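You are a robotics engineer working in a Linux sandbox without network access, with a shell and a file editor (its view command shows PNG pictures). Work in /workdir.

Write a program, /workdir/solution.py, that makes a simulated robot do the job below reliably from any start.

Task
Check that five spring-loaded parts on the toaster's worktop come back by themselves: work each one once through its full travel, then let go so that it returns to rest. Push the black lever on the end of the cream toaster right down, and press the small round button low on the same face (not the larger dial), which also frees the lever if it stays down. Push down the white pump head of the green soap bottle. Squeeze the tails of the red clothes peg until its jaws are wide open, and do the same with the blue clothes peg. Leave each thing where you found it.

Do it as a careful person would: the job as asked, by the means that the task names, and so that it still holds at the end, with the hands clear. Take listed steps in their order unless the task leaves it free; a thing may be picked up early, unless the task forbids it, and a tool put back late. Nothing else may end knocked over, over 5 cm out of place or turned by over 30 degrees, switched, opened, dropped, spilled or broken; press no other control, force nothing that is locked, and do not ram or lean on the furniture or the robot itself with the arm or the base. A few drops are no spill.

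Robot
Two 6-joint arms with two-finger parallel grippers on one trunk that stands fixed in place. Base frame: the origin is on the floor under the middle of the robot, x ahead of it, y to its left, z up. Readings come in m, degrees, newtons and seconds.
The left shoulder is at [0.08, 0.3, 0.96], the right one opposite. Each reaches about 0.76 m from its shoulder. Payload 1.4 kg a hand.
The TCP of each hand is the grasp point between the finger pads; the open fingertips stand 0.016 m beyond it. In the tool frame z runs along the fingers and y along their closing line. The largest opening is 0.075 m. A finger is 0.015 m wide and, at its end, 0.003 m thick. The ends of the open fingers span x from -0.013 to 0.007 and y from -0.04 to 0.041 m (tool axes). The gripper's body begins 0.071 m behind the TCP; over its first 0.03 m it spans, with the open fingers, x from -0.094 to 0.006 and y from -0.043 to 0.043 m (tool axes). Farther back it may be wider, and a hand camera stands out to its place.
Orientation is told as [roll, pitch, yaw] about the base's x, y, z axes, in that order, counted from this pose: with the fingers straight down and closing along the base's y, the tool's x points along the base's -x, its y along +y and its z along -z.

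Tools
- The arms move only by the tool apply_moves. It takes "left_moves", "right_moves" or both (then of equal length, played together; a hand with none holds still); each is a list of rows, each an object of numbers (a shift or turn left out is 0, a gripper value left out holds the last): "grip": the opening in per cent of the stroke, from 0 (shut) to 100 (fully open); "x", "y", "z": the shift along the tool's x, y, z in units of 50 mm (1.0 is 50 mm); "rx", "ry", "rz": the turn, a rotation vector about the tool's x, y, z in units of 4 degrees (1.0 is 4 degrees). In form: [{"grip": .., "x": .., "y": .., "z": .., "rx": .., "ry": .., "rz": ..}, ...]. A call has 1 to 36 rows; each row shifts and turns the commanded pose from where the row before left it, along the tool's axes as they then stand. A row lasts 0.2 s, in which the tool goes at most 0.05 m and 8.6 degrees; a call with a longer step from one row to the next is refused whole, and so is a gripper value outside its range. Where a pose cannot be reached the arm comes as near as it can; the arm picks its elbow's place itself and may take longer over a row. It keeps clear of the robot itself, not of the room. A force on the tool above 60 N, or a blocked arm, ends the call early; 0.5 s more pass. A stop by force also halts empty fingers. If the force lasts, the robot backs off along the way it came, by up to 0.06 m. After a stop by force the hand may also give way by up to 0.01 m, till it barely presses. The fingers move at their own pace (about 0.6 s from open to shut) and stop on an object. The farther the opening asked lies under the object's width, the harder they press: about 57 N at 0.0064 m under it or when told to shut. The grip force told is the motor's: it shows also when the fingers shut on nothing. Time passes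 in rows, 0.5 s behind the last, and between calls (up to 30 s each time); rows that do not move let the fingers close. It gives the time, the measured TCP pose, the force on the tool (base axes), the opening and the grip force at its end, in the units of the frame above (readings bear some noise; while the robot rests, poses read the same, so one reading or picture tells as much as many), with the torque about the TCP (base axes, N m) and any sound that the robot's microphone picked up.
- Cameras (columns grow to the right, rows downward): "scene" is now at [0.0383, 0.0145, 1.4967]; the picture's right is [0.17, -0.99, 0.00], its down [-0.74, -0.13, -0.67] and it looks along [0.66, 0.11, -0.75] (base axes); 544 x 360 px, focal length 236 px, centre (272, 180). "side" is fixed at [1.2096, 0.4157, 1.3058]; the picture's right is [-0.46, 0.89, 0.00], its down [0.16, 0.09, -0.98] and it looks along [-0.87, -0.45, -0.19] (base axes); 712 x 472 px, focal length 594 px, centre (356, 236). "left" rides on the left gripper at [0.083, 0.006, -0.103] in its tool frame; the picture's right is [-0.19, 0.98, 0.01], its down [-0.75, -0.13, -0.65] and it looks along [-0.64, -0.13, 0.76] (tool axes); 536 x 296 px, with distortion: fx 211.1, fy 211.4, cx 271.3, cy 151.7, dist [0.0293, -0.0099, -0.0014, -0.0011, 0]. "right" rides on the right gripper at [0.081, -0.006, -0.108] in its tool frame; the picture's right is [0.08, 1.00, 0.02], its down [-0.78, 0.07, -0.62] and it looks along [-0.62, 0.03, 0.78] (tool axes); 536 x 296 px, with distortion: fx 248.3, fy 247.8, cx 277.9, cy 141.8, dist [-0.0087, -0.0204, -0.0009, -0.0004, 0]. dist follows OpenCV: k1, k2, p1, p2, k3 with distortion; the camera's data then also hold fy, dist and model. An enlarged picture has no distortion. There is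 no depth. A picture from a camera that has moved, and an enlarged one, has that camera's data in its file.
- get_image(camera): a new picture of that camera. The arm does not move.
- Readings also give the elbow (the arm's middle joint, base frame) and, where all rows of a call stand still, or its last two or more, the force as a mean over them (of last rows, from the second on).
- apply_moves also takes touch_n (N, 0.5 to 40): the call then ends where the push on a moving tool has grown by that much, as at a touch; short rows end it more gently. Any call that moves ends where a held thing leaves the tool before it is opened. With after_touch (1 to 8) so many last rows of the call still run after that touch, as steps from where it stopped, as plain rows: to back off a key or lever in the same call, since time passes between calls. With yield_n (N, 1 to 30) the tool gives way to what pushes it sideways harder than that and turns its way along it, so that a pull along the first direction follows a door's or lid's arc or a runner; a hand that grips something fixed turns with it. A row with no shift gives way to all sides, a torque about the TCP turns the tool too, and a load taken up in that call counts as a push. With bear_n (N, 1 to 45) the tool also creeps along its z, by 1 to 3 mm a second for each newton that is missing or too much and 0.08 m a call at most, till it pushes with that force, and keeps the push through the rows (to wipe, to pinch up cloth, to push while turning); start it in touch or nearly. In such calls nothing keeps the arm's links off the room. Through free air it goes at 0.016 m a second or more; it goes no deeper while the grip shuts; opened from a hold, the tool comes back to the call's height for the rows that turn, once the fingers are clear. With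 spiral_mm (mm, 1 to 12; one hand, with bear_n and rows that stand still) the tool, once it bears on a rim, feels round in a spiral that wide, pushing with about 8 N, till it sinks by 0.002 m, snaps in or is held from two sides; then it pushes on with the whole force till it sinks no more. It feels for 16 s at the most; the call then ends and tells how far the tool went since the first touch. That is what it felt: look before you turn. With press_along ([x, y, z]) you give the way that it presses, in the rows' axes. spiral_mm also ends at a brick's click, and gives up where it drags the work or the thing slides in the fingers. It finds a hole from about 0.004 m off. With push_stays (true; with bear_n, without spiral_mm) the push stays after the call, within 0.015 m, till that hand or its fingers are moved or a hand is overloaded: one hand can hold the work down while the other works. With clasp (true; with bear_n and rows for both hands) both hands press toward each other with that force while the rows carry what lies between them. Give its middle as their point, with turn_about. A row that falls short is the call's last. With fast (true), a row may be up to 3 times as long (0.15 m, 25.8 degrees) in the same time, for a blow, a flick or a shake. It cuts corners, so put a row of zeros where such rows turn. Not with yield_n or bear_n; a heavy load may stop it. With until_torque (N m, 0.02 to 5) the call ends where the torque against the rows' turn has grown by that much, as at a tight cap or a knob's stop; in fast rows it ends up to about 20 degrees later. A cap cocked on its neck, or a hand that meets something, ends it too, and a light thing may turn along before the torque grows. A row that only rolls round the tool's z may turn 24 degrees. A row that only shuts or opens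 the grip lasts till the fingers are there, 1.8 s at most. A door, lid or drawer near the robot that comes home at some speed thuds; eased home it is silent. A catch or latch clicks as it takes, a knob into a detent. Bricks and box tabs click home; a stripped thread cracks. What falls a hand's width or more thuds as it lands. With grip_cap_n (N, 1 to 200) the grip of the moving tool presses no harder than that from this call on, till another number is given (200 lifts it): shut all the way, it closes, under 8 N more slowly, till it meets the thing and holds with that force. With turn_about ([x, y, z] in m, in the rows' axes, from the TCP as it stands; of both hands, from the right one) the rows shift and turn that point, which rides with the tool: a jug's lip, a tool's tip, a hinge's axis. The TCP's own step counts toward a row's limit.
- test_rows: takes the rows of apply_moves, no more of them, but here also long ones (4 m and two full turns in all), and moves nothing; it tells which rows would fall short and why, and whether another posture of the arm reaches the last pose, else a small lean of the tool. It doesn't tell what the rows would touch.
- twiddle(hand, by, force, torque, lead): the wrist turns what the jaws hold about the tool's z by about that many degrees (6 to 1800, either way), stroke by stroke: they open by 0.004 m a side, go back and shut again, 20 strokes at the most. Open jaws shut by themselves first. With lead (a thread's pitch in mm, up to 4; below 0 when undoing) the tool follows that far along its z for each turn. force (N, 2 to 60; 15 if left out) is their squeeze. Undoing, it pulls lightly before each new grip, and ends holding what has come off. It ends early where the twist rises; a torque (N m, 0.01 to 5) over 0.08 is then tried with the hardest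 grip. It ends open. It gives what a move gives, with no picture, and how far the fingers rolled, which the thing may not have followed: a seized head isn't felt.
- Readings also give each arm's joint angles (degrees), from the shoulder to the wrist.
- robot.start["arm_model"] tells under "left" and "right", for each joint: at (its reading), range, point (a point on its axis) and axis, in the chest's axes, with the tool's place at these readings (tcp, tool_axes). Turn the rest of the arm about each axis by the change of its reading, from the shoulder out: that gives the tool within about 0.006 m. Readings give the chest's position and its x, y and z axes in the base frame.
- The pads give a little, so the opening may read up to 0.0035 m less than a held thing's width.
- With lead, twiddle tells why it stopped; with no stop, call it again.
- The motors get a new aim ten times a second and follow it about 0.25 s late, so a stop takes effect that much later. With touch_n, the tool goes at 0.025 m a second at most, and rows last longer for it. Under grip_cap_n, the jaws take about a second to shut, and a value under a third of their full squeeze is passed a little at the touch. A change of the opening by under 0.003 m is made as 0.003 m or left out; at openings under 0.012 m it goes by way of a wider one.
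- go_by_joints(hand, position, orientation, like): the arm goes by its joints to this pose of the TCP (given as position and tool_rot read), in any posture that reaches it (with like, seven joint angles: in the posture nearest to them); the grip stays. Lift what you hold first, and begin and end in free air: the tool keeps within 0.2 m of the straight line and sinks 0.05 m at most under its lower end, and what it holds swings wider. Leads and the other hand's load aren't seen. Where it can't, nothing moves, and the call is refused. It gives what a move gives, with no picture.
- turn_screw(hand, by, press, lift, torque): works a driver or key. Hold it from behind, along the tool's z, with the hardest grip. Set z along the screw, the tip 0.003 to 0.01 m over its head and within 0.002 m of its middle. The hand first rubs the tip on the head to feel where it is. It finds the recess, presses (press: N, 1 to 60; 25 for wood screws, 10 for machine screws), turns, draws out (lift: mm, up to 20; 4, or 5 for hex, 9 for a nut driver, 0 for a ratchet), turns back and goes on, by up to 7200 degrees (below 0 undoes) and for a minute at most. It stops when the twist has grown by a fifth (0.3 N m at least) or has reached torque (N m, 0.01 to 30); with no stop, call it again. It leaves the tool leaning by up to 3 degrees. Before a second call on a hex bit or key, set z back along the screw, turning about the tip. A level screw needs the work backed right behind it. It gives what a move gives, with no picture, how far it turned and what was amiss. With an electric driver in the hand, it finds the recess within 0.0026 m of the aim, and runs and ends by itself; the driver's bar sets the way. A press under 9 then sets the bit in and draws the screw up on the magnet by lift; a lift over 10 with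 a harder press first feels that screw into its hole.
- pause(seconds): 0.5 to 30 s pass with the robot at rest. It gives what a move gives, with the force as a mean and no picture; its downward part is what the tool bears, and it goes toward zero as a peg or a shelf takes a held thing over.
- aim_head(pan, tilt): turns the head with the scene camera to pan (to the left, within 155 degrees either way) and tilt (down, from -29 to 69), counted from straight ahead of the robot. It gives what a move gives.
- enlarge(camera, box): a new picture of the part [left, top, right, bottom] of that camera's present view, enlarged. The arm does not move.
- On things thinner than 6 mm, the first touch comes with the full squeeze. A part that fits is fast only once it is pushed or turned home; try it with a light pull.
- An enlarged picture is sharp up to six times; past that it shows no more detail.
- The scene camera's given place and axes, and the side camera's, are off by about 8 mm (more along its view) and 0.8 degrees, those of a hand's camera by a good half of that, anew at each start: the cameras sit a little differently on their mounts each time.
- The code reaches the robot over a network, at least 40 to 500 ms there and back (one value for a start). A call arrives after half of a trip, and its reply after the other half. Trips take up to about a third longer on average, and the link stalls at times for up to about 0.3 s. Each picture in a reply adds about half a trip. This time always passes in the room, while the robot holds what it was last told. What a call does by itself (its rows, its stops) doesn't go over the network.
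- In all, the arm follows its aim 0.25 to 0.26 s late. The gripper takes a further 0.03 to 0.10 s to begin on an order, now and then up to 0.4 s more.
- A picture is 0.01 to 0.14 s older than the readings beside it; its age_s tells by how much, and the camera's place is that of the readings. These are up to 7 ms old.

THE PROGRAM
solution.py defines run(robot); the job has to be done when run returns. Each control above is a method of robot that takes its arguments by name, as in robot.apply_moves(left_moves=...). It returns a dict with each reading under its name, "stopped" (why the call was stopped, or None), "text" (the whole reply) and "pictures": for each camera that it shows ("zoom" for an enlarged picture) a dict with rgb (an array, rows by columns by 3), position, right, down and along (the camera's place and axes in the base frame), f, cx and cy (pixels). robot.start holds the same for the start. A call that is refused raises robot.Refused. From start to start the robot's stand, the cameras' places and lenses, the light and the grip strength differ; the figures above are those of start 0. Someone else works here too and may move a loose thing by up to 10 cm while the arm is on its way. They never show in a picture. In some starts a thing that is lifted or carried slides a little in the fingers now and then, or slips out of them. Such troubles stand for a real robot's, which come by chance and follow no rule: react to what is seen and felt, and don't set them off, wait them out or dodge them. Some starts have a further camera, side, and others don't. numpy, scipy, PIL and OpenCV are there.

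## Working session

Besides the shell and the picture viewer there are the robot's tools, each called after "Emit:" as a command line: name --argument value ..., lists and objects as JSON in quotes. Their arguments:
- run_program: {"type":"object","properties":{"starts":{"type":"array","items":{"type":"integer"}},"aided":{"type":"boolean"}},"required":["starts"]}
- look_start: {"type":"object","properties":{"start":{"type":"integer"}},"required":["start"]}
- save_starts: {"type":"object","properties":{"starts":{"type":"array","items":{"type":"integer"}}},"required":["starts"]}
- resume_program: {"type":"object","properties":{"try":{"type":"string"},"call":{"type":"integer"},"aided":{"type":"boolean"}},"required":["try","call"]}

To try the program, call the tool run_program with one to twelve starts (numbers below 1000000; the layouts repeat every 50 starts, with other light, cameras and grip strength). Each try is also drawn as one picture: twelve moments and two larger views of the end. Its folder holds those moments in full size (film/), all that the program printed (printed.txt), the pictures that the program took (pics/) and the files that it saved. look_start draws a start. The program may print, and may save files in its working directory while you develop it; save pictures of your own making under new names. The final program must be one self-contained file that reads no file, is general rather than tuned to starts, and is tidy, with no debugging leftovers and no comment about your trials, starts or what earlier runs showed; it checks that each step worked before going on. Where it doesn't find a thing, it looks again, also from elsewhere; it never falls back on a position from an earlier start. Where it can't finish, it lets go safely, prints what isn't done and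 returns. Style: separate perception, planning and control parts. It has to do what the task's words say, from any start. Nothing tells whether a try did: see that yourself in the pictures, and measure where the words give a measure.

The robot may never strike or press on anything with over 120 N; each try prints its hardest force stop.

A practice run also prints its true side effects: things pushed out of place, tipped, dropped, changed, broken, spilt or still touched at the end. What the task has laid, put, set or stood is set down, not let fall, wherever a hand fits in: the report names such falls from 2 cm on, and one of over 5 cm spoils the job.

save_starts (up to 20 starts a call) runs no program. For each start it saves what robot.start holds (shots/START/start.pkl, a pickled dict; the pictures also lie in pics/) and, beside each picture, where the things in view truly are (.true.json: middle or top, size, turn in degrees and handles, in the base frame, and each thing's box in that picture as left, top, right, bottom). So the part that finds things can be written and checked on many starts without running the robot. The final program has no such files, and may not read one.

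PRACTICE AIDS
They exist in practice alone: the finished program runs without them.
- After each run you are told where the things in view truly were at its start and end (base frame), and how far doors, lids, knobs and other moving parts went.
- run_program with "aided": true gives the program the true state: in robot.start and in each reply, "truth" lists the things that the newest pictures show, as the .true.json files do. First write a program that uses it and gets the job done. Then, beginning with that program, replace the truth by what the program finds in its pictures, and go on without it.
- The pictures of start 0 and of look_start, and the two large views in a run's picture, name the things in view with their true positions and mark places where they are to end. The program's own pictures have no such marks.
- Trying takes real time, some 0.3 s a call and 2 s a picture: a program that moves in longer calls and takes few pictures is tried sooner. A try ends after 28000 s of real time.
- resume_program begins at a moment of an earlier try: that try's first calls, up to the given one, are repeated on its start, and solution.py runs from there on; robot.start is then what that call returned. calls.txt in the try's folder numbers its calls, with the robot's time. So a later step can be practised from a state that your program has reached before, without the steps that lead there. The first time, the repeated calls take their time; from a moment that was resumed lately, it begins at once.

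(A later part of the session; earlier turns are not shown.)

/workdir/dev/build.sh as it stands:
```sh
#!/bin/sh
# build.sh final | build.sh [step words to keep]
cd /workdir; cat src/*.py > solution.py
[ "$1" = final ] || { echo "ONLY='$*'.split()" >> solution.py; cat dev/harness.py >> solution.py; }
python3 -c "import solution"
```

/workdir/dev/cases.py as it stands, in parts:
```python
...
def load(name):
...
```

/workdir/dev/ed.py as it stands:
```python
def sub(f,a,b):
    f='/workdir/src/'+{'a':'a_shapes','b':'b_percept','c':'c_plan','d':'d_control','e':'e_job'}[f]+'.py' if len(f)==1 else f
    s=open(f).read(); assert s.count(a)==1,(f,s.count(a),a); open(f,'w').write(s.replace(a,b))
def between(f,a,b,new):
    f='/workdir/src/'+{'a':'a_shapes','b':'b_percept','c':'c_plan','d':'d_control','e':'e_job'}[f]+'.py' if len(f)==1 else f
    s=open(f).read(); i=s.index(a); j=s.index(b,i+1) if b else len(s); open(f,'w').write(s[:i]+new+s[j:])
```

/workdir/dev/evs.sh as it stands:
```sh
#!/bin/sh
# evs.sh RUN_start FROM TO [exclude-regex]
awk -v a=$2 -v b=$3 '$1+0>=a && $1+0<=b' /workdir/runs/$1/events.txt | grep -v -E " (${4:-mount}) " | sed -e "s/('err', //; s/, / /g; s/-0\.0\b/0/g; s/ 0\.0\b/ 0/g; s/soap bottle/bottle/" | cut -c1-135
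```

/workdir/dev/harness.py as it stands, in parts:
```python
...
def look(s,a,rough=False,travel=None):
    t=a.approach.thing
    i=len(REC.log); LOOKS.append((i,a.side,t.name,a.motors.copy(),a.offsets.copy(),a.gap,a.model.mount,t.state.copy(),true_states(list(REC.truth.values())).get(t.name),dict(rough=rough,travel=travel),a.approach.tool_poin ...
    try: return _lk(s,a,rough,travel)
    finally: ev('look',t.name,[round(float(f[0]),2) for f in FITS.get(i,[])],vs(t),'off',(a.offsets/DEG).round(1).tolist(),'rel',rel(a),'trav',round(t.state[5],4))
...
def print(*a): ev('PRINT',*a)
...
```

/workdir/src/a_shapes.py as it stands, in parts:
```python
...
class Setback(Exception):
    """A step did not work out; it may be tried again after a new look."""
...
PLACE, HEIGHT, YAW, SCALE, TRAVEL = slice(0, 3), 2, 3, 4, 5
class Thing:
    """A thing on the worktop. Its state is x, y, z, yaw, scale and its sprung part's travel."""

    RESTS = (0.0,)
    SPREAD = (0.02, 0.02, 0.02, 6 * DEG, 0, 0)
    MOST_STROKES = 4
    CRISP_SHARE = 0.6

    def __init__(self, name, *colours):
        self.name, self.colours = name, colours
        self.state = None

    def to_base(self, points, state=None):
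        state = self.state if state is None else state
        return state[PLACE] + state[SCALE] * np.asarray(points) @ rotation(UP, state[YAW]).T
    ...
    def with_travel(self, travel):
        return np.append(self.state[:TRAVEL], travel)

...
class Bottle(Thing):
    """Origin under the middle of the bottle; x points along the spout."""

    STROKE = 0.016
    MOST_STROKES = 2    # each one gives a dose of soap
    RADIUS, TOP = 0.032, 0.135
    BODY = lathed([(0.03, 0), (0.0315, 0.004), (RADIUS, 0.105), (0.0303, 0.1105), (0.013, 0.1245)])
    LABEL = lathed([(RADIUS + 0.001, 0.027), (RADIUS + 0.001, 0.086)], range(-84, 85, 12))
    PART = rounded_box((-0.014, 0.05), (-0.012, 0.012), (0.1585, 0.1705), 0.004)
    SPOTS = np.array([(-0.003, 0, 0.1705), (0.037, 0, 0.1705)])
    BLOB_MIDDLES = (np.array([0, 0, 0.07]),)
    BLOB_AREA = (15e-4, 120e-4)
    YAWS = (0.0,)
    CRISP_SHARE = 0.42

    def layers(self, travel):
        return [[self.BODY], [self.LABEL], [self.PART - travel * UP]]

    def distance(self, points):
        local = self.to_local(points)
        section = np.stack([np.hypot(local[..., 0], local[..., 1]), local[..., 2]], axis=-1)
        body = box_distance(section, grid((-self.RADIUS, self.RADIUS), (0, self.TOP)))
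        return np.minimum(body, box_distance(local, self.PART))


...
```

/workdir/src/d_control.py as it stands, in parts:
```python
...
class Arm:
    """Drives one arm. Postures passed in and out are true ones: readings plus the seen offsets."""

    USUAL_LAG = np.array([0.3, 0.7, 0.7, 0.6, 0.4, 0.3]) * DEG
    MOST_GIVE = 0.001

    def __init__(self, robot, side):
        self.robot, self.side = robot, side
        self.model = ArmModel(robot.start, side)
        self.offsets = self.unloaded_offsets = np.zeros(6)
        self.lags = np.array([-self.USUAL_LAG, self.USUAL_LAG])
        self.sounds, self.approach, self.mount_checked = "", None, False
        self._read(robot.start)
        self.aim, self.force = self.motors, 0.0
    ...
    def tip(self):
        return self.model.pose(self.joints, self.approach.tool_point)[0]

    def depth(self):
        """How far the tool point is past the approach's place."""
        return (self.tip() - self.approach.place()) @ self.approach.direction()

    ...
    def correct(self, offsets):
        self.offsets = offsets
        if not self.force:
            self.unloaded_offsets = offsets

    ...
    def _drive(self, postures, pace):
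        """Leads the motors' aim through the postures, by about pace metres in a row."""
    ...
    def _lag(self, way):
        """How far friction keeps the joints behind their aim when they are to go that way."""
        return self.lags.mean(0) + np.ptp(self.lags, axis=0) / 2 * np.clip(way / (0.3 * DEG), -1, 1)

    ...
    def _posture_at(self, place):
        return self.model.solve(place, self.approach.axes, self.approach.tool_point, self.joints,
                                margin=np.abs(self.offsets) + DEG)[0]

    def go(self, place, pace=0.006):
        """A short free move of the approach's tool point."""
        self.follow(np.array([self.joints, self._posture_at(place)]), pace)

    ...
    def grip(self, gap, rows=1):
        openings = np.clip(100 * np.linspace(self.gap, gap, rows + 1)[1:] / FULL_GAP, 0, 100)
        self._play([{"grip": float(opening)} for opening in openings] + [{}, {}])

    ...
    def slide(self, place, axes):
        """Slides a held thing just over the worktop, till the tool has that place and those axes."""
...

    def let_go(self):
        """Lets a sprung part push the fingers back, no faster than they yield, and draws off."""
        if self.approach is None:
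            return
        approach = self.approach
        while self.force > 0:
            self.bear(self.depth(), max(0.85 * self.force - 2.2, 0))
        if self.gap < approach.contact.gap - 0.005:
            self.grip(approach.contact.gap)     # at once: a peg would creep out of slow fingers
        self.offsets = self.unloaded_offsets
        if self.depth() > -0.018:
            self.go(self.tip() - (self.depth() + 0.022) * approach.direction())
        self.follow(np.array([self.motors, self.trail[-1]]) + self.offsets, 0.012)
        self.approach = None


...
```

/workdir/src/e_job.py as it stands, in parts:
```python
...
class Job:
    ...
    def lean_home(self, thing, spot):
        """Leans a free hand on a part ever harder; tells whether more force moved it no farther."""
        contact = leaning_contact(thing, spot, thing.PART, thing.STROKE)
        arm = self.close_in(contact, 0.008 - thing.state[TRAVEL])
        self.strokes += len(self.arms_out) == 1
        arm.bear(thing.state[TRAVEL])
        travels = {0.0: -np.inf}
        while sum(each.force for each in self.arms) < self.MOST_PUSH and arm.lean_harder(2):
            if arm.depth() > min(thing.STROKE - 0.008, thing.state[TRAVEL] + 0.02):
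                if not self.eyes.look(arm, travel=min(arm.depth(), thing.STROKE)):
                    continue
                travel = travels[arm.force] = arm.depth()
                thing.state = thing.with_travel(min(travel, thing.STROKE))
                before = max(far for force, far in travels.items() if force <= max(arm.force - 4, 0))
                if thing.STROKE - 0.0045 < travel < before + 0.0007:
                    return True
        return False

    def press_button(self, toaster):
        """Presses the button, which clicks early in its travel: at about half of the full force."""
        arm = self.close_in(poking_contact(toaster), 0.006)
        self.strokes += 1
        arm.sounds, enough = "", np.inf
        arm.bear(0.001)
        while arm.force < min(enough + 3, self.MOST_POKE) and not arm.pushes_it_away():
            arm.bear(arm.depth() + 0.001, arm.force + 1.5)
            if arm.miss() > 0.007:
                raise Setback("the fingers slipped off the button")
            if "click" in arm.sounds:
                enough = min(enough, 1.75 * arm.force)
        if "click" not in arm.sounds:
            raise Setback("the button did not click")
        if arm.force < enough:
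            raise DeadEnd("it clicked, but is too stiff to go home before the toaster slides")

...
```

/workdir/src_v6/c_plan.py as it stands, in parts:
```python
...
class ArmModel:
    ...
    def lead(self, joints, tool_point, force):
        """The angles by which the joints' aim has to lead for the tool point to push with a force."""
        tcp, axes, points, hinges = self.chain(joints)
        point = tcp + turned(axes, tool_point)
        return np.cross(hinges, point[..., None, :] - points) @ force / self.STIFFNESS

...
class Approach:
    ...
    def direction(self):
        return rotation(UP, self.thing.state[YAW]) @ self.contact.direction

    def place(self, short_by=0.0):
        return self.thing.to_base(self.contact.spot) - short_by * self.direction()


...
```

```bash
cd /workdir && cat src/b_percept.py; cat dev/harness.py; cat dev/sum.sh; cat dev/pumplog.py
```

```text
# ---------------------------------------------------------------------------- perception

class View:
    """A picture with its pinhole camera."""

    def __init__(self, picture):
        self.rgb = np.asarray(picture["rgb"], np.float32)
        self.size = np.array(self.rgb.shape[1::-1])
        self.origin = np.array(picture["position"], float)
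        self.axes = np.column_stack([picture[key] for key in ("right", "down", "along")])
        self.focal = picture["f"]
        self.centre = np.array([picture["cx"], picture["cy"]]) - 0.5
        self.tones = {}

    def project(self, points, camera=None):
        """Pixels of points; camera is (origin, axes) where it differs from the picture's data."""
        origin, axes = camera or (self.origin, self.axes)
        seen = (points - origin) @ axes
        return self.centre + self.focal * seen[..., :2] / np.maximum(seen[..., 2:], 0.01)

    def draw(self, thing, state, camera=None):
        """The pixels of the thing's pieces, layer by layer."""
        return [[self.project(thing.to_base(piece, state), camera) for piece in layer]
                for layer in thing.layers(state[TRAVEL])]

    def on_level(self, pixel, height):
        ray = self.axes @ np.append((pixel - self.centre) / self.focal, 1)
        return self.origin + ray * (height - self.origin[2]) / min(ray[2], -1e-3)

    def box_round(self, pixels, margin):
        """A box in the picture's own proportions that holds the pixels, for an enlargement."""
        low = np.clip(pixels.min(0) - margin, 0, self.size)
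        high = np.clip(pixels.max(0) + margin, 0, self.size)
        half = self.size / 2 * np.clip(((high - low) / self.size).max(), 1 / 6, 1)
        middle = np.clip((low + high) / 2, half, self.size - half)
        return [int(round(v)) for v in np.concatenate([middle - half, middle + half])]

    def tone(self, colour):
        """How much each pixel is of that colour, from about 0 to 1, whatever the light."""
        if colour not in self.tones:
            rgb = cv2.GaussianBlur(self.rgb, (0, 0), 0.7)
            bright = rgb.max(-1)
            light = cv2.morphologyEx(bright, cv2.MORPH_CLOSE, np.ones((121, 121), np.uint8))
            light = cv2.blur(np.maximum(light, 0.7 * np.percentile(bright, 80)), (41, 41)) + 1
            red, green, blue = np.moveaxis(rgb, -1, 0) / light
            self.tones = {"mixed": None,
                          "black": np.clip(1.3 - 1.6 * bright / light, 0, 1),
                          "white": rgb.min(-1) / light,
                          "red": np.minimum(6.5 * above_ground(excess(red, green)), 1),
                          "green": np.clip(0.3 + 4.5 * excess(green, np.maximum(red, blue)), -0.3, 1),
                          "blue": np.minimum(4 * above_ground(excess(blue, red)), 1)}
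        return self.tones[colour]


def excess(channel, other):
    return (channel - other) / (channel + other + 0.1)


def above_ground(image):
    """How far the narrow parts of an image rise above their surroundings."""
    smooth = cv2.blur(image, (15, 15))
    ground = cv2.morphologyEx(smooth, cv2.MORPH_OPEN, np.ones((161, 161), np.uint8))
    return image - np.maximum(ground, np.percentile(smooth, 30))


def paint(size, shapes):
    """A mask of the convex hulls of sets of pixels."""
    mask = np.zeros(tuple(size[::-1]), np.uint8)
    for pixels in shapes:
        hull = cv2.convexHull(np.round(pixels * 8).astype(np.int32))
        cv2.fillConvexPoly(mask, hull, 1, shift=3)
    return mask


def sample(image, pixels):
    pixels = np.asarray(pixels, np.float32)
    return cv2.remap(image, pixels[..., 0], pixels[..., 1], cv2.INTER_LINEAR,
                     borderMode=cv2.BORDER_REPLICATE)


def best_shifts(tone, candidates, reach, grain=1):
    """For each set of shapes, the best contrast across its outline within reach pixels, and where.

    grain is the number of pixels by which the shapes may miss the edges and still count.
    """
    tone = cv2.resize(tone, None, fx=1 / grain, fy=1 / grain, interpolation=cv2.INTER_AREA)
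    size, reach, found = np.array(tone.shape[::-1]), int(reach / grain), []
    for shapes in candidates:
        shapes = [(shape + 0.5) / grain - 0.5 for shape in shapes]
        low = np.clip(np.vstack(shapes).min(0), -reach, size).astype(int) - 8
        high = np.clip(np.vstack(shapes).max(0), 0, size + reach).astype(int) + 9
        mask = paint(high - low, [shape - low for shape in shapes]).astype(np.float32)
        pattern = cv2.GaussianBlur(mask, (0, 0), 1) - cv2.GaussianBlur(mask, (0, 0), 3)
        window = cv2.getRectSubPix(tone, tuple(map(int, high - low + 2 * reach)),
                                   tuple(map(float, (low + high - 1) / 2)))
        _, score, _, corner = cv2.minMaxLoc(cv2.matchTemplate(window, pattern, cv2.TM_CCORR))
        found.append((score / ((pattern * mask).sum() + 1), grain * (np.array(corner) - reach)))
    return tuple(map(np.array, zip(*found)))


def outline(shapes, hidden):
    """Points along the visible outline of overlapping convex shapes.

    Gives the matrix that makes these points from the shapes' stacked pixels, and their normals.
    """
    pixels, size = np.vstack(shapes), np.array(hidden.shape[::-1])
    firsts = np.cumsum([0] + [len(shape) for shape in shapes])
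    blends, normals = [], []
    for first, shape in zip(firsts, shapes):
        corners = first + cv2.convexHull(shape.astype(np.float32), returnPoints=False).ravel()
        following = np.roll(corners, -1)
        sides = pixels[following] - pixels[corners]
        ends = np.cumsum(np.append(0, np.linalg.norm(sides, axis=1)))
        along = np.arange(0.5, ends[-1], max(2.5, ends[-1] / 300))
        share, side = np.modf(np.interp(along, ends, np.arange(len(ends))))
        side, rows = side.astype(int), np.arange(len(along))
        blend = np.zeros((len(along), len(pixels)))
        blend[rows, corners[side]] = 1 - share
        blend[rows, following[side]] = share
        blends.append(blend)
        normals.append(unit(sides[side])[:, ::-1] * (1, -1))
    blend, normals = np.vstack(blends), np.vstack(normals)
    beside = np.round(blend @ pixels + 2.5 * normals).astype(int)
    keep = ((beside > 5) & (beside < size - 6)).all(1)
    covered = paint(size, shapes) | hidden
    keep[keep] = covered[beside[keep, 1], beside[keep, 0]] == 0
    return blend[keep], normals[keep]


def nearest_edges(tone, points, normals, reach):
    """How far along each normal the tone falls most steeply, and whether it clearly does."""
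    if not len(points):
        return np.zeros(0), np.zeros(0, bool)
    steps = np.arange(-reach - 1.5, reach + 1.6, 0.5)
    profiles = sample(tone, points[:, None] + steps[:, None] * normals[:, None])
    falls, steps = profiles[:, :-4] - profiles[:, 4:], steps[2:-2]
    best = 1 + (falls * np.exp(-0.7 * (steps / reach) ** 2))[:, 1:-1].argmax(1)
    before, peak, after = (falls[np.arange(len(best)), best + k] for k in (-1, 0, 1))
    fraction = np.clip((after - before) / np.maximum(4 * peak - 2 * (before + after), 1e-6), -1, 1)
    return steps[best] + 0.5 * fraction, peak > 0.1


def match_outline(tones, layers, hidden, reach):
    """The outline of layers of shapes, the last in front, and how it misses their tones' edges."""
    parts = []
    for tone, shapes in zip(tones[::-1], layers[::-1]):
        blend, normals = outline(shapes, hidden | (tone is None))
        parts.append((blend, normals, *nearest_edges(tone, blend @ np.vstack(shapes), normals, reach)))
        hidden = hidden | cv2.dilate(paint(hidden.shape[::-1], shapes), np.ones((5, 5)))
    blends, *rest = zip(*parts[::-1])
    return block_diag(*blends), *map(np.concatenate, rest)


def share_met(fit):
    return fit[1]


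def fit_outline(tones, draw, guess, spread, reach, grain, hidden=None):
    """Adjusts numbers till the layers that draw(numbers) gives lie on the edges of their tones.

    spread tells how far each number may well be from the guess, and reach by how many pixels
    the shapes may be off. Gives the numbers and the share of the outline that met an edge.
    """
    hidden = np.zeros(tones[0].shape, np.uint8) if hidden is None else hidden
    free = np.diag(spread)[np.asarray(spread) > 0]

    def pixels(change):
        return np.vstack(sum(draw(guess + change @ free), []))

    def settle(change, shift):
        bleed = 0.0     # pixels by which blur spreads the tones past the outline
        for search in np.geomspace(3 + 4 * grain, 2.5, 9):
            layers = [[shape + shift for shape in layer] for layer in draw(guess + change @ free)]
            blend, normals, misses, clear = match_outline(tones, layers, hidden, search)
            if len(normals) < 25:
                return guess, 0.0
            misses, unknowns = misses - bleed, np.append(change, bleed)
            weights = clear / (1 + (3 * misses / search) ** 2) * min(1.0, 100 / len(misses))
            moves = np.array([pixels(change + 0.01 * way) for way in np.eye(len(free))])
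            slopes = (blend @ (moves - pixels(change)) * normals).sum(-1) / 0.01
            slopes = np.vstack([slopes, np.ones(len(misses))])
            unknowns += np.linalg.solve(slopes * weights @ slopes.T + np.eye(len(unknowns)),
                                        slopes * weights @ (misses + normals @ shift) - unknowns)
            change, bleed, shift = unknowns[:-1], unknowns[-1], np.zeros(2)
        return guess + change @ free, np.mean(clear & (np.abs(misses) < 2))

    changes = np.random.default_rng(0).normal(size=(20 * grain, len(free)))
    changes[0] = 0
    visible = np.where(hidden, np.median(tones[0]), tones[0])
    scores, shifts = best_shifts(visible, [draw(numbers)[0] for numbers in guess + changes @ free],
                                 reach, grain)
    return max((settle(changes[i], shifts[i]) for i in np.argsort(-scores)[:grain]),
               key=share_met)


def fit_in_view(view, thing, guess, reach, hidden=None):
    """The best fit of a thing in a picture by the head camera."""
    tones = [view.tone(colour) for colour in thing.colours]
    return max((fit_outline(tones, lambda state: view.draw(thing, state), variant, thing.SPREAD,
                            reach, 1 + reach // 20, hidden) for variant in thing.variants(guess)),
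               key=share_met)


def likely_states(view, thing, worktop):
    """States that put the thing on blobs of its colour within the arms' reach, the best first."""
    tone = view.tone(thing.colours[0])
    coloured = tone > np.median(tone) + 0.42
    _, _, stats, middles = cv2.connectedComponentsWithStats(coloured.astype(np.uint8))
    found = []
    for area, pixel in zip(stats[1:, cv2.CC_STAT_AREA], middles[1:]):
        spots = [view.on_level(pixel, worktop + middle[2]) for middle in thing.BLOB_MIDDLES]
        pixel_size = (spots[0] - view.origin) @ view.axes[:, 2] / view.focal
        if np.hypot(*spots[0][:2]) > 0.9 or not (
                thing.BLOB_AREA[0] < area * pixel_size ** 2 < thing.BLOB_AREA[1]):
            continue
        states = [np.append(spot - rotation(UP, yaw) @ middle, (yaw, 1, travel))
                  for spot, middle in zip(spots, thing.BLOB_MIDDLES)
                  for yaw in thing.YAWS for travel in thing.RESTS]
        scores, _ = best_shifts(tone, [view.draw(thing, state)[0] for state in states],
                                2 + area ** 0.5 / 5)
        found += [(scores[i], states[i]) for i in np.argsort(-scores)[:2]]
    return [state for score, state in sorted(found, key=lambda pair: -pair[0])[:6] if score > 0.08]


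def with_spout(view, bottle, guess):
    """A bottle's state with the yaw in which its white head points."""
    state, _ = fit_outline([view.tone(colour) for colour in bottle.colours[:-1]],
                           lambda numbers: view.draw(bottle, numbers)[:-1],
                           guess, (0.02, 0.02, 0.01, 0, 0, 0), 12, 1)
    states = np.tile(state, (60, 1))
    states[:, YAW] = np.arange(0, 360, 6) * DEG
    scores, _ = best_shifts(view.tone("white"), [view.draw(bottle, each)[-1] for each in states], 2)
    return states[scores.argmax()]


def sightings(view, thing, worktop, hidden):
    """States in which the thing fits an overview picture, the best first."""
    guesses = likely_states(view, thing, worktop)
    if isinstance(thing, Bottle):
        guesses = [with_spout(view, thing, guess) for guess in guesses]
    fits = [fit_in_view(view, thing, guess, 12, hidden) for guess in guesses]
    fits.sort(key=share_met, reverse=True)
    return [state for state, met in fits[:2] if met > thing.CRISP_SHARE]


def fit_mount(view, mount, gap):
    """The hand camera's true place on the tool, from the fingertips that it sees."""
    (origin, axes), tone = mount, view.tone("black")

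    def draw(place, piece=None):
        fingers = both_fingers(FINGER_END if piece is None else piece, gap)
        return [view.project(finger, (place, axes)) for finger in fingers]
    places = origin + np.linspace(-0.015, 0.015, 11)[:, None] * unit(origin)
    scores, shifts = best_shifts(tone, [draw(at) + draw(at, FINGER_ROOT) for at in places], 70, 3)
    origin, shift = places[scores.argmax()], shifts[scores.argmax()]
    origin = origin - axes[:, :2] @ shift * (-origin @ axes[:, 2]) / view.focal
    for grain in (3, 1, 1):
        hidden = cv2.dilate(paint(view.size, draw(origin, FINGER_ROOT)), np.ones((11, 11)))
        origin, met = fit_outline([tone], lambda place: [draw(place)], origin, [0.005] * 3, 0,
                                  grain, hidden)
    return (origin, axes), met


def gripper_mask(view, mount, gap):
    pieces = both_fingers(FINGER_END, gap) + both_fingers(FINGER_ROOT, gap) + [GRIPPER_BODY]
    mask = paint(view.size, [view.project(piece, mount) for piece in pieces])
    return cv2.dilate(mask, np.ones((2 * int(view.focal / 100) + 3,) * 2, np.uint8))



# ==== development harness
import pickle, traceback, time as _time
np.set_printoptions(precision=4,suppress=True,linewidth=200)
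EV=[]
def ev(*a): EV.append(f'{len(REC.log)-1:3d} '+' '.join(str(x) for x in a))
class Rec:
    def __init__(s,robot):
        s.r=robot; s.start=robot.start; s.Refused=robot.Refused; s.log=[('start',{},robot.start)]; s.truth={}; s.last=robot.start; s.note(robot.start)
    def note(s,r):
        for t in r.get('truth',[]):
            k=t['name']
            if k=='clothes peg':
                J=[j for j in r['truth'] if 'peg jaw' in j['name']] or [j for j in s.truth.values() if 'peg jaw' in j['name']]
                J=[j for j in J if np.linalg.norm(np.array(j['pivot'])-t['centre'])<.02]
                k=J[0]['name']+'b' if J else 'x'
            s.truth[k]=t
    def __getattr__(s,n):
        def f(**k):
            r=getattr(s.r,n)(**k); s.log.append((n,k,r)); s.note(r)
            if 'left_position' in r: s.last=r
            if r.get('heard') or r['stopped']: ev('HEARD/STOP',r.get('heard'),r['stopped'])
            return r
        return f
def true_states(L):
    N={t['name']:t for t in L}; S={}
    if 'toaster' in N:
        t=N['toaster']; y=(t['yaw']+90)*DEG
        S['toaster']=np.r_[np.array(t['centre'][:2])-0.135*np.array([np.cos(y),np.sin(y)]),t['foot_top_z'][0],y,1,N['toaster lever']['now'] if 'toaster lever' in N else 0]
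    if 'washing-up liquid pump' in N:
        t=N['washing-up liquid pump']; S['soap bottle']=np.r_[t['centre'][:2],t['foot_top_z'][0],(t['yaw']-90)*DEG,1,0]
    for nm,j in(('red peg','seventh clothes peg jaw'),('blue peg','ninth clothes peg jaw')):
        if j in N:
            c=[t for t in L if t['name']=='clothes peg' and np.linalg.norm(np.array(t['centre'])-N[j]['pivot'])<0.015]
            if c: S[nm]=np.r_[N[j]['pivot'],(c[0]['yaw']-90)*DEG,c[0]['size'][1]/0.072,N[j]['now']*DEG]
    return S
def vs(thing):
    t=true_states(list(REC.truth.values())).get(thing.name)
    if t is None or thing.state is None: return thing.state
    d=thing.state-t; d[3]=(d[3]+np.pi)%(2*np.pi)-np.pi
    return 'err',(d*[1e3,1e3,1e3,1/DEG,100,1e3]).round(1).tolist()
def nows():
    return [REC.truth.get(k,{}).get('now') for k in('toaster lever','toaster cancel button','washing-up liquid pump head','seventh clothes peg jaw','ninth clothes peg jaw')]
def moved(name):
    a=[x for x in (true_states(r.get('truth',[])).get(name) for c,k,r in REC.log) if x is not None]
    return a and ((a[-1]-a[0])[:4]*[1e3,1e3,1e3,1/DEG]).round().astype(int).tolist()
FITS={}; DRIVES=[]
_fit=fit_outline
def fit_outline(tone,draw,guess,spread,reach,slack,hidden=None):
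    r=_fit(tone,draw,guess,spread,reach,slack,hidden)
    FITS.setdefault(CUR[0],[]).append((r[1],draw(r[0]),None if hidden is None else np.packbits(hidden),guess,r[0])); return r
def wrap(cls,name,after):
    f=getattr(cls,name)
    def g(s,*a,**k):
        r=None
        try:
            r=f(s,*a,**k); return r
        finally: after(s,r,*a,**k)
    setattr(cls,name,g)
CUR=[0]
wrap(View,'__init__',lambda s,r,p:setattr(s,'idx',len(REC.log)-1))
wrap(View,'tone',lambda s,r,c:CUR.__setitem__(0,s.idx))
def mets(): return [round(float(f[0]),2) for f in FITS.get(len(REC.log)-1,[])][-6:]
def rel(arm): return arm.approach and ((arm.tip()-arm.approach.place())@rotation(UP,arm.approach.thing.state[YAW])*1e3).round(1).tolist()
wrap(Eyes,'_confirm',lambda s,r,t,g:ev('head',t.name,mets(),vs(t)))
wrap(Eyes,'is_at_rest',lambda s,r,t:ev('rest',t.name,r,mets()))
wrap(Eyes,'check_mount',lambda s,r,a:ev('mount',a.side,mets(),a.model.mount[0]))
_lk=Eyes.look; LOOKS=[]
def look(s,a,rough=False,travel=None):
    t=a.approach.thing
    i=len(REC.log); LOOKS.append((i,a.side,t.name,a.motors.copy(),a.offsets.copy(),a.gap,a.model.mount,t.state.copy(),true_states(list(REC.truth.values())).get(t.name),dict(rough=rough,travel=travel),a.approach.tool_point,a.approach.contact.spot))
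    try: return _lk(s,a,rough,travel)
    finally: ev('look',t.name,[round(float(f[0]),2) for f in FITS.get(i,[])],vs(t),'off',(a.offsets/DEG).round(1).tolist(),'rel',rel(a),'trav',round(t.state[5],4))
Eyes.look=look
wrap(Arm,'go',lambda s,r,p,*x,**k:ev('go',s.side,'miss',((s.tip()-p)*1e3).round(1).tolist(),'rel',rel(s)))
wrap(Arm,'bear',lambda s,r,p,f=0,*x,**k:ev('bear',round(float(f),1),'rel',rel(s),'F',REC.last[s.side+'_ft_force'],nows(),moved(s.approach.thing.name)))
wrap(Arm,'grip',lambda s,r,*x,**k:ev('grip',s.side,s.gap,REC.last[s.side+'_finger_force'],'rel',rel(s),nows(),s.approach and moved(s.approach.thing.name)))
wrap(Arm,'_drive',lambda s,r,p,pace,*x,**k:DRIVES.append((len(REC.log)-1,s.side,pace,s.aim.copy(),s.motors.copy(),s.lags.copy())))
for _n in('push_down','press_button','squeeze'): wrap(Job,_n,lambda s,r,t,_n=_n:ev('DID',_n,t.name,r,[(a.side[0],round(float(a.force),1),a.gap,rel(a)) for a in s.arms if a.approach],nows()))
wrap(Arm,'slide',lambda s,r,p,R:ev('grip slide rel',rel(s),'tipover',round(np.arcsin(R[2,1])/DEG),'askew',round(np.arcsin(R[:,1]@s.approach.thing.forward())/DEG),nows(),moved(s.approach.thing.name)))
_ba=best_approach
def best_approach(w,m,seed,c,*a,**k):
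    r=_ba(w,m,seed,c,*a,**k)
    if r[1] is not None:
        R=r[1].axes; z=R[:,2]; h=np.arctan2(z[1],z[0]); l=np.arccos(np.clip(-z[2],-1,1)); ro=rotation_vector(hand_axes(h,l).T@R)[2]
        ev('plan',c.thing.name,round(r[0],1),np.round(np.array([h,l,ro])/DEG).astype(int).tolist(),'tipover',round(np.arcsin(R[2,1])/DEG),'askew',round(np.arcsin(R[:,1]@c.thing.forward())/DEG))
    return r
_at=Job.attempt
Job.attempt=lambda s,name,*a: _at(s,name,*a) if not ONLY or any(k in name for k in ONLY) else True
_ji=Job.__init__
def _init(s,robot):
    global JOB
    JOB=s; _ji(s,robot)
Job.__init__=_init
_run=run; _print=print
def print(*a): ev('PRINT',*a)
def run(robot):
    global REC
    REC=Rec(robot)
    try: _run(REC)
    except Exception: ev(traceback.format_exc())
    finally:
        S0={}; S1=true_states(list(REC.truth.values()))
        for c,k,r in REC.log[::-1]: S0.update(true_states(r.get('truth',[])))
        ev('END t',REC.last['time_s'],'cpu',round(_time.process_time()),'moved',[(k[:4],int(1e3*np.linalg.norm((S1[k]-S0[k])[:3])),int(round((S1[k]-S0[k])[3]/DEG))) for k in S0])
        pickle.dump(REC.log,open('log.pkl','wb')); pickle.dump((FITS,DRIVES,LOOKS),open('fits.pkl','wb')); open('events.txt','w').write('\n'.join(EV)+'\n')
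#!/bin/sh
for d in /workdir/runs/$1_*; do echo "== $(basename $d)"; grep -E "DID|PRINT|STOP None|rest .* False|END|Error|line [0-9]" $d/events.txt | sed -e "s/, / /g; s/-0\.0\b/0/g; s/ 0\.0\b/ 0/g; s/\[0\.0\b/[0/g; s/soap bottle/bottle/; s/DID //; s/'//g" | cut -c1-130; done
import pickle,glob,sys,numpy as np
for n in sys.argv[1:]:
  for d in sorted(glob.glob(f'runs/{n}_*')):
    try: log=pickle.load(open(d+'/log.pkl','rb'))
    except Exception: continue
    q=[]
    for e in log:
        r=e[2] if len(e)>2 else e[-1]
        for t in r.get('truth',[]) if isinstance(r,dict) else []:
            if t['name']=='washing-up liquid pump head' and (not q or q[-1]!=t['now']): q.append(t['now'])
    q=np.array(q)*1e3
    if len(q) and q.max()>0: print(d[5:],'down %.1f'%np.maximum(np.diff(q),0).sum(),' '.join('%g'%round(x,1) for x in q)[:150])
```

```bash
cd /workdir && python3 dev/pumplog.py 030 035 038; for s in 5 10 8; do grep -E "ramp|STOP|bear" runs/038_start$s/events.txt | cut -c1-170; done; ls runs/038_start5; cat runs/038_start5/*.txt | grep -i -E "spil" | head
```

```text
030_start1 down 16.0 -0 1.7 3.3 6.3 9.3 11.4 13.3 15.9 16 14.3 10.6 5.4 1.7 -0
030_start2 down 16.0 -0 1.8 2 6.6 9.5 13.8 16 11 6.1 -0
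030_start4 down 16.0 -0 1 2.4 2.8 4.4 5.9 6.4 7.4 9.1 10.1 11.4 12.4 14.7 16 13.9 9.3 6.4 2.7 -0
030_start5 down 16.0 -0 0.3 1.2 5.5 6.1 9.5 13.7 16 12.5 5 -0
030_start6 down 16.0 -0 0.2 2.8 6.1 8.8 11.6 15.4 16 11.9 5.8 0.4 -0
030_start7 down 16.1 -0 0.1 1.4 3.1 3.9 4.8 5.8 7.5 8.3 9.7 10.2 11.5 13.8 13.9 13.8 13.9 14.7 15.4 16 15.6 14.9 14.1 13.9 10.1 7 3.3 0.5 -0
035_start10 down 16.0 -0 1.5 2.7 3.5 5 6.2 7.6 8.7 9.9 12 14.3 16 15.8 11.3 8.6 4.2 1.6 -0
035_start11 down 16.0 -0 1.7 4.5 7.3 9.4 10.4 12.9 15.2 15.3 16 15.7 10.5 5.9 0.1 -0
035_start12 down 16.1 -0 0.1 -0 0.4 2.1 3.4 5.1 6.7 7.9 8 9.5 11.2 12.3 13.7 15.1 16 13.1 9.3 4.1 1.8 -0
035_start14 down 16.0 -0 0.6 2.5 4.3 5.9 6.8 9.2 10 11.9 13.5 15.4 16 15.3 11.2 6.9 2.3 -0
035_start15 down 16.0 -0 0.7 0.9 2.2 3.3 4.5 6.3 7.4 9.1 10.3 10.6 13 14.9 16 14.3 10.7 7.4 3.8 0.5 -0
035_start3 down 16.0 -0 2.1 2.9 3.9 6.2 7 8.3 9.4 10.2 12.7 14.6 16 15.4 11.1 7.7 3.4 1 -0
035_start8 down 16.3 -0 4.5 4.2 8.7 13.6 16 11 7.8 0.8 -0
035_start9 down 16.0 -0 0.2 0.8 2.3 3.9 4.8 5.8 7.2 8.7 9.6 11.8 13.6 15.2 16 15.2 11.7 7.7 4.3 1 -0
038_start1 down 16.0 -0 16 -0
038_start10 down 17.5 -0 1.5 -0 16 -0
038_start2 down 16.0 -0 16 -0
038_start5 down 16.0 -0 16 -0
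038_start58 down 16.0 -0 16 -0
038_start8 down 16.0 -0 16 -0
038_start9 down 16.0 -0 16 -0
 23 bear 0.0 rel [-0.6, -0.3, 4.7] F [2.3, -0.1, 1.3] [-0.0, -0.0, -0.0, -0.0, -0.0] [0, 0, 0, 0]
 24 bear ramp 25 14 rel [-1.1, -0.2, -36.3] [1.7, 0.6, 24.9] 0.016 [0, 0, 0, 0] 0
 25 bear ramp 0 14 rel [-0.3, 0.8, 7.8] [-8.9, 1.4, -0.6] -0.0 [0, 0, 0, 0] 0
 23 bear 0.0 rel [0.7, 0.7, 1.0] F [-3.7, -0.9, 1.6] [-0.0, -0.0, -0.0, -0.0, -0.0] [0, 0, 0, 0]
 24 HEARD/STOP None stopped in row 13 (left hand): the arm was blocked (hand on something outside); the commanded pose is now the measured one
 42 bear 0.0 rel [0.1, -0.5, 1.3] F [0.8, -1.5, 1.7] [-0.0, -0.0, -0.0, -0.0, -0.0] [1, 0, 0, 0]
 43 bear ramp 45 13 rel [0.6, 1.0, -31.7] [-2.4, 0.7, 47.6] 0.016 [1, 0, 0, 0] 0
 44 bear ramp 0 14 rel [0.3, 0.3, 5.3] [0.3, -0.7, -3.0] -0.0 [1, 0, 0, 0] 0
 23 bear 0.0 rel [-0.4, 0.1, 0.7] F [10.0, -1.5, 1.1] [-0.0, -0.0, -0.0, -0.0, -0.0] [0, 0, 0, 0]
 24 bear ramp 34 14 rel [-0.2, 3.1, -39.0] [-3.2, -0.4, 34.8] 0.016 [0, 0, 0, 1] 0
 25 bear ramp 0 15 rel [-0.6, -3.2, 16.5] [-6.4, 0.6, -1.3] -0.0 [0, 0, 0, 1] 0
calls.txt
events.txt
film
film.png
fits.pkl
log.pkl
pics
printed.txt
solution.py
```

```bash
cd /workdir && cp -r src src_v7 && cat dev/ed.py && cat > tmp/e.py <<'EOF'
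exec(open('dev/ed.py').read())
between('d','    def bear(self, depth, force=0.0):','    def grip(self','''    def _pressing(self, depth, force):
        """The aim with which the tool point, held at that depth, pushes along the approach."""
        approach = self.approach
        posture = self._posture_at(approach.place(-depth))
        return posture + self.model.lead(posture, approach.tool_point, force * approach.direction())

    def bear(self, depth, force=0.0, by_way_of=(), pace=0.005):
        """Aims to push with a force at a depth; by_way_of holds such pairs to pass through."""
        aims = np.array([self._pressing(*pair) for pair in (*by_way_of, (depth, force))])
        self.force = force
        self._drive(aims + self._lag(self._pressing(depth, 0) - self.joints), pace)

''')
between('d','    def lean_harder(self, step):','    def slide(self','''    def strength(self, depth):
        approach = self.approach
        return self.model.strength(self._pressing(depth, 0) - self.offsets, approach.tool_point,
                                   approach.direction())

    def _check_hold(self):
        approach = self.approach
        if self.depth() > approach.contact.stroke + 0.012 + self.force * self.MOST_GIVE:
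            self.bear(self.depth())
            self.go(self.tip() - 0.03 * approach.axes[:, 2])
            raise Setback(f"the fingers slipped off the {approach.thing.name}")

    def stroke(self, force):
        """Aims, in one even move, to hold the part at the end of its travel with a force."""
        end = self.approach.contact.stroke
        half, whole = ((end + 0.003 + self.USUAL_GIVE * push, push) for push in (force / 2, force))
        self.bear(*whole, [half], self.EVEN_PACE)
        self._check_hold()
        self.correct(self._pressing(end, 0) - self.motors)

    def lean_harder(self, step):
        """Adds to the push, if the arm can, and follows the part for as long as it gives way."""
        approach = self.approach
        strength = self.model.strength(self.motors, approach.tool_point, approach.direction())
        if strength < self.force + 1:
            return False
        force = min(self.force + max(step, 0.1 * self.force), strength)
        for _ in range(8):
            before = self.depth()
            self.bear(before, force)
            self._check_hold()
            if self.depth() - before < 0.006:
                break
        return True

''')
EOF
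grep -n "def between" -A8 dev/ed.py; sh dev/evs.sh 035_start10 0 400 | grep -E "soap|bear" | sed -n '30,75p' | cut -c1-190
```

```text
def sub(f,a,b):
    f='/workdir/src/'+{'a':'a_shapes','b':'b_percept','c':'c_plan','d':'d_control','e':'e_job'}[f]+'.py' if len(f)==1 else f
    s=open(f).read(); assert s.count(a)==1,(f,s.count(a),a); open(f,'w').write(s.replace(a,b))
def between(f,a,b,new):
    f='/workdir/src/'+{'a':'a_shapes','b':'b_percept','c':'c_plan','d':'d_control','e':'e_job'}[f]+'.py' if len(f)==1 else f
    s=open(f).read(); i=s.index(a); j=s.index(b,i+1) if b else len(s); open(f,'w').write(s[:i]+new+s[j:])
4:def between(f,a,b,new):
5-    f='/workdir/src/'+{'a':'a_shapes','b':'b_percept','c':'c_plan','d':'d_control','e':'e_job'}[f]+'.py' if len(f)==1 else f
6-    s=open(f).read(); i=s.index(a); j=s.index(b,i+1) if b else len(s); open(f,'w').write(s[:i]+new+s[j:])
 93 bear 8.0 rel [-0.1 -0.1 -2.6] F [1.6 0.5 7.9] [0 0 0 0 0] [0 0 0 0]
 94 bear 10.0 rel [0.3 0.6 -2.6] F [-2.4 -0.9 9.4] [0 0 0 0 0] [0 0 0 0]
 95 bear 12.0 rel [0.4 0.5 -4.5] F [0.8 0 10.9] [0 0 0.0015 0 0] [1 0 0 0]
 96 bear 14.0 rel [-0.6 0.1 -6.2] F [0.2 0.6 13.7] [0 0 0.0027 0 0] [1 0 0 0]
 97 bear 16.0 rel [0.3 0.5 -7.0] F [1.2 0.8 15.2] [0 0 0.0035 0 0] [1 0 0 0]
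 98 bear 18.0 rel [0.1 0.7 -9.4] F [-0.1 0 16.5] [0 0 0.005 0 0] [1 0 0 0]
100 bear 20.0 rel [0.9 -0.2 -6.9] F [-2.5 0.2 18.6] [0 0 0.0062 0 0] [1 0 0 0]
101 bear 22.0 rel [1.0 -0.3 -9.1] F [-1.4 0.7 20.5] [0 0 0.0076 0 0] [1 0 0 0]
103 bear 24.2 rel [0.2 -1.1 -11.6] F [-4.1 -0.6 22.3] [0 0 0.0087 0 0] [1 0 0 0]
105 bear 26.6 rel [0.9 -0.1 -15.1] F [1.6 -0.2 24.7] [0 0 0.0099 0 0] [1 0 0 0]
107 bear 29.3 rel [1.1 -0.1 -13.3] F [-5.1 -0.8 27.7] [0 0 0.012 0 0] [1 0 0 0]
109 bear 32.2 rel [-0.1 -1.5 -14.1] F [2.8 0.4 31.1] [0 0 0.0143 0 0] [1 0 0 0]
111 bear 35.4 rel [0.3 0.1 -17.8] F [-1.7 -1.2 34.8] [0 0 0.016 0 0] [1 0 0 0]
113 bear 39.0 rel [1.0 0.5 -16.8] F [0.3 -1.1 38.1] [0 0 0.016 0 0] [1 0 0 0]
115 bear 42.9 rel [1.0 1.0 -16.8] F [-3.0 -1.4 40.3] [0 0 0.016 0 0] [1 0 0 0]
117 bear 34.2 rel [0.4 -0.4 -14.6] F [2.1 -0.3 34.0] [0 0 0.0158 0 0] [1 0 0 0]
118 bear 26.9 rel [0.6 -0.4 -9.6] F [-0.5 -1.2 26.1] [0 0 0.0113 0 0] [1 0 0 0]
119 bear 20.7 rel [2.2 -0.3 -1.3] F [-2.2 -0.1 22.6] [0 0 0.0086 0 0] [1 0 0 0]
120 bear 15.4 rel [1.8 -0.1 6.5] F [-0.2 0.5 16.0] [0 0 0.0042 0 0] [1 0 0 0]
121 bear 10.9 rel [1.7 -0.1 9.7] F [-0.7 -0.2 9.5] [0 0 0.0016 0 0] [1 0 0 0]
122 bear 7.0 rel [2.1 -0.3 12.5] F [0.0 -1.1 5.3] [0 0 0 0 0] [1 0 0 0]
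123 bear 3.8 rel [2.3 0.6 12.8] F [-3.9 0.3 3.1] [0 0 0 0 0] [1 0 0 0]
124 bear 1.0 rel [1.0 -0.6 13.8] F [-1.7 -0.9 0.4] [0 0 0 0 0] [1 0 0 0]
125 bear 0 rel [1.1 0.2 14.3] F [0.0 0.6 -0.7] [0 0 0 0 0] [1 0 0 0]
145 bear 0 rel [-0.4 -0.3 9.6] F [-3.4 1.9 -0.7] [0 0 0 0 0] [0 0 0 0]
146 bear 0 rel [0.7 0 7.1] F [9.9 -4.0 2.2] [0 0 0 0 0] [0 0 0 0]
147 bear 0 rel [0.9 -0.1 6.3] F [4.0 -1.7 1.2] [0 0 0 0 0] [0 0 0 0]
148 bear 0 rel [0.9 -0.1 2.2] F [4.2 -2.0 1.6] [0 0 0 0 0] [0 0 0 0]
149 bear 0 rel [0.9 -0.1 -0.5] F [6.8 -3.0 2.9] [0 0 0 0 0] [0 0 0 0]
150 bear 0 rel [0.6 -0.3 -0.8] F [5.3 -2.7 3.3] [0 0 0 0 0] [0 0 0 0]
151 bear 2.5 rel [0.8 0.5 -0.9] F [-9.2 5.8 0.2] [0 0 0 0 0] [0 0 0 0]
177 bear 0 rel [0.6 -0.8 11.3] F [3.4 -2.8 1.8] [0 0 0 0 0] [0 0 0 0]
178 bear 0 rel [0.3 -0.7 6.0] F [3.9 -2.9 2.4] [0 0 0 0 0] [0 0 0 0]
179 bear 0 rel [0 -0.6 1.1] F [1.4 -0.5 0.6] [0 0 0 0 0] [0 0 0 0]
180 bear 0 rel [0.4 -0.8 -0.8] F [2.5 -2.3 2.1] [0 0 0 0 0] [0 0 0 0]
181 bear 0 rel [0.6 -0.8 -1.2] F [1.3 -0.6 2.6] [0 0 0 0 0] [0 0 0 0]
182 bear 0 rel [0.8 -0.9 -1.6] F [-2.5 1.6 4.1] [0 0 0 0 0] [0 0 0 0]
183 bear 2.5 rel [0.2 -0.7 -1.7] F [-2.8 2.1 2.5] [0 0 0 0 0] [0 0 0 0]
196 END t 268.3 cpu 37 moved [('toas' 0 0) ('soap' 1 0) ('red ' 7 4) ('blue' 4 2)]
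```

```bash
cd /workdir && cat > dev/forces.py <<'EOF'
import pickle,glob,sys,numpy as np
out={}
for d in sorted(glob.glob('runs/0[123]*_*')):
    try: log=pickle.load(open(d+'/log.pkl','rb'))
    except Exception: continue
    st=int(d.split('start')[1].split('_')[0]) if d.split('start')[1].isdigit() else None
    if st is None or int(d[5:8])>35: continue
    for nm,full in (('washing-up liquid pump head',0.0159),('toaster lever',0.0755)):
      for c,k,r in log:
        t=[t for t in r.get('truth',[]) if t['name']==nm]
        if t and t[0]['now']>=full and 'left_ft_force' in r and c=='apply_moves':
            out.setdefault(nm,{}).setdefault(st,round(sum(r[s+'_ft_force'][2] for s in('left','right') if r[s+'_ft_force'][2]>5))); break
for k,v in out.items(): print(k,sorted(v.items(),key=lambda x:x[1]))
EOF
timeout 500 python3 dev/forces.py; du -sh runs; df -h . | tail -1
```

```text
washing-up liquid pump head [(8, 8), (5, 12), (2, 15), (6, 16), (1, 20), (11, 22), (14, 28), (12, 33), (10, 35), (13, 37), (4, 37), (3, 38), (7, 38), (9, 39), (0, 39), (15, 39)]
toaster lever [(3, 0), (7, 0), (10, 0), (1, 5), (11, 6), (6, 7), (13, 10), (14, 10), (2, 11), (9, 12), (4, 12), (12, 21), (5, 22), (8, 22), (15, 24), (0, 25)]
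4.4G	runs
/dev/vda        252G  5.9G   76G   8% /
```

```bash
cd /workdir && cat > tmp/e.py <<'EOF'
exec(open('dev/ed.py').read())
sub('d','''    MOST_GIVE = 0.001
''','''    USUAL_GIVE, MOST_GIVE = 0.0004, 0.001   # how far a newton bends the arm, unseen by its readings
''')
between('d','    def bear(self, depth, force=0.0):','    def grip(self','''    def _pressing(self, depth, force=0.0):
        """The aim with which the tool point, held at that depth, pushes along the approach."""
        approach = self.approach
        posture = self._posture_at(approach.place(-depth))
        return posture + self.model.lead(posture, approach.tool_point, force * approach.direction())

    def bear(self, depth, force=0.0, by_way_of=(), pace=0.005):
        """Aims to push with a force at a depth; by_way_of holds such pairs to pass through first."""
        aims = np.array([self._pressing(*pair) for pair in (*by_way_of, (depth, force))])
        self.force = force
        self._drive(aims + self._lag(self._pressing(depth) - self.joints), pace)

    def strength(self, farther=0.0):
        """The most force that the arm can push with, here or so much farther on."""
        motors = self._pressing(self.depth() + farther) - self.offsets if farther else self.motors
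        return self.model.strength(motors, self.approach.tool_point, self.approach.direction())

''')
between('d','    def lean_harder(self, step):','    def slide(self','''    def _check_hold(self):
        approach = self.approach
        if self.depth() > approach.contact.stroke + 0.012 + self.force * self.MOST_GIVE:
            self.bear(self.depth())
            self.go(self.tip() - 0.03 * approach.axes[:, 2])
            raise Setback(f"the fingers slipped off the {approach.thing.name}")

    def stroke(self, force):
        """Aims, in one even move, to hold the part at the end of its travel with a force."""
        end = self.approach.contact.stroke
        half, whole = ((end + self.USUAL_GIVE * push, push) for push in (force / 2, force))
        self.bear(*whole, by_way_of=[half], pace=0.02)
        self._check_hold()
        self.correct(self._pressing(min(self.depth(), end)) - self.motors)

    def lean_harder(self, step):
        """Adds to the push, if the arm can, and follows the part for as long as it gives way."""
        force = min(self.force + max(step, 0.1 * self.force), self.strength())
        if force < self.force + 1:
            return False
        for _ in range(8):
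            before = self.depth()
            self.bear(before, force)
            self._check_hold()
            if self.depth() - before < 0.006:
                break
        return True

''')
between('d','    def let_go(self):','        if self.depth() > -0.018:','''    def let_go(self):
        """Lets a sprung part come back behind the fingers, evenly, and draws off."""
        if self.approach is None:
            return
        approach, depth, self.offsets = self.approach, self.depth(), self.unloaded_offsets
        if self.gap < approach.contact.gap - 0.005:
            self.grip(approach.contact.gap)     # at once: a peg would creep out of slow fingers
        if self.force:
            self.bear(-0.008, by_way_of=[(depth, self.force / 2), (0, 0)], pace=0.02)
''')
sub('a','''    MOST_STROKES = 4
''','''    FIRST_PUSH, MOST_STROKES = 0, 4
''')
sub('a','''    MOST_STROKES = 2    # each one gives a dose of soap
''','''    FIRST_PUSH, MOST_STROKES = 39, 2    # each stroke, and each wavering in it, gives more soap
''')
between('e','        arm.bear(thing.state[TRAVEL])\n','    def press_button','''        arm.bear(thing.state[TRAVEL] - 0.002)
        first_push = min(thing.FIRST_PUSH - self.joint_push(), arm.strength(farther=0.03) - 4)
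        if first_push > 0:
            arm.stroke(first_push)
        travels = {-np.inf: -np.inf}
        while not self.is_home(arm, thing, travels):
            if self.joint_push() >= self.MOST_PUSH or not arm.lean_harder(2):
                return False
        return True

    def joint_push(self):
        return sum(arm.force for arm in self.arms)

    def is_home(self, arm, thing, travels):
        """Notes the travel under this force; tells whether the last newtons added nothing to it."""
        if arm.depth() < min(thing.STROKE - 0.008, thing.state[TRAVEL] + 0.02):
            return False
        if not self.eyes.look(arm, travel=min(arm.depth(), thing.STROKE)):
            return False
        travel = travels[arm.force] = arm.depth()
        thing.state = thing.with_travel(min(travel, thing.STROKE))
        before = max(far for force, far in travels.items() if force < arm.force - 3.5)
        return thing.STROKE - 0.0045 < travel < before + 0.0007

''')
EOF
python3 tmp/e.py && sed -i "s/^wrap(Arm,'bear',lambda s,r,p,f=0,\*x,\*\*k/wrap(Arm,'bear',lambda s,r,p,f=0,*x,**k/" dev/harness.py && sh dev/build.sh pump
```

```text
(no output)
```

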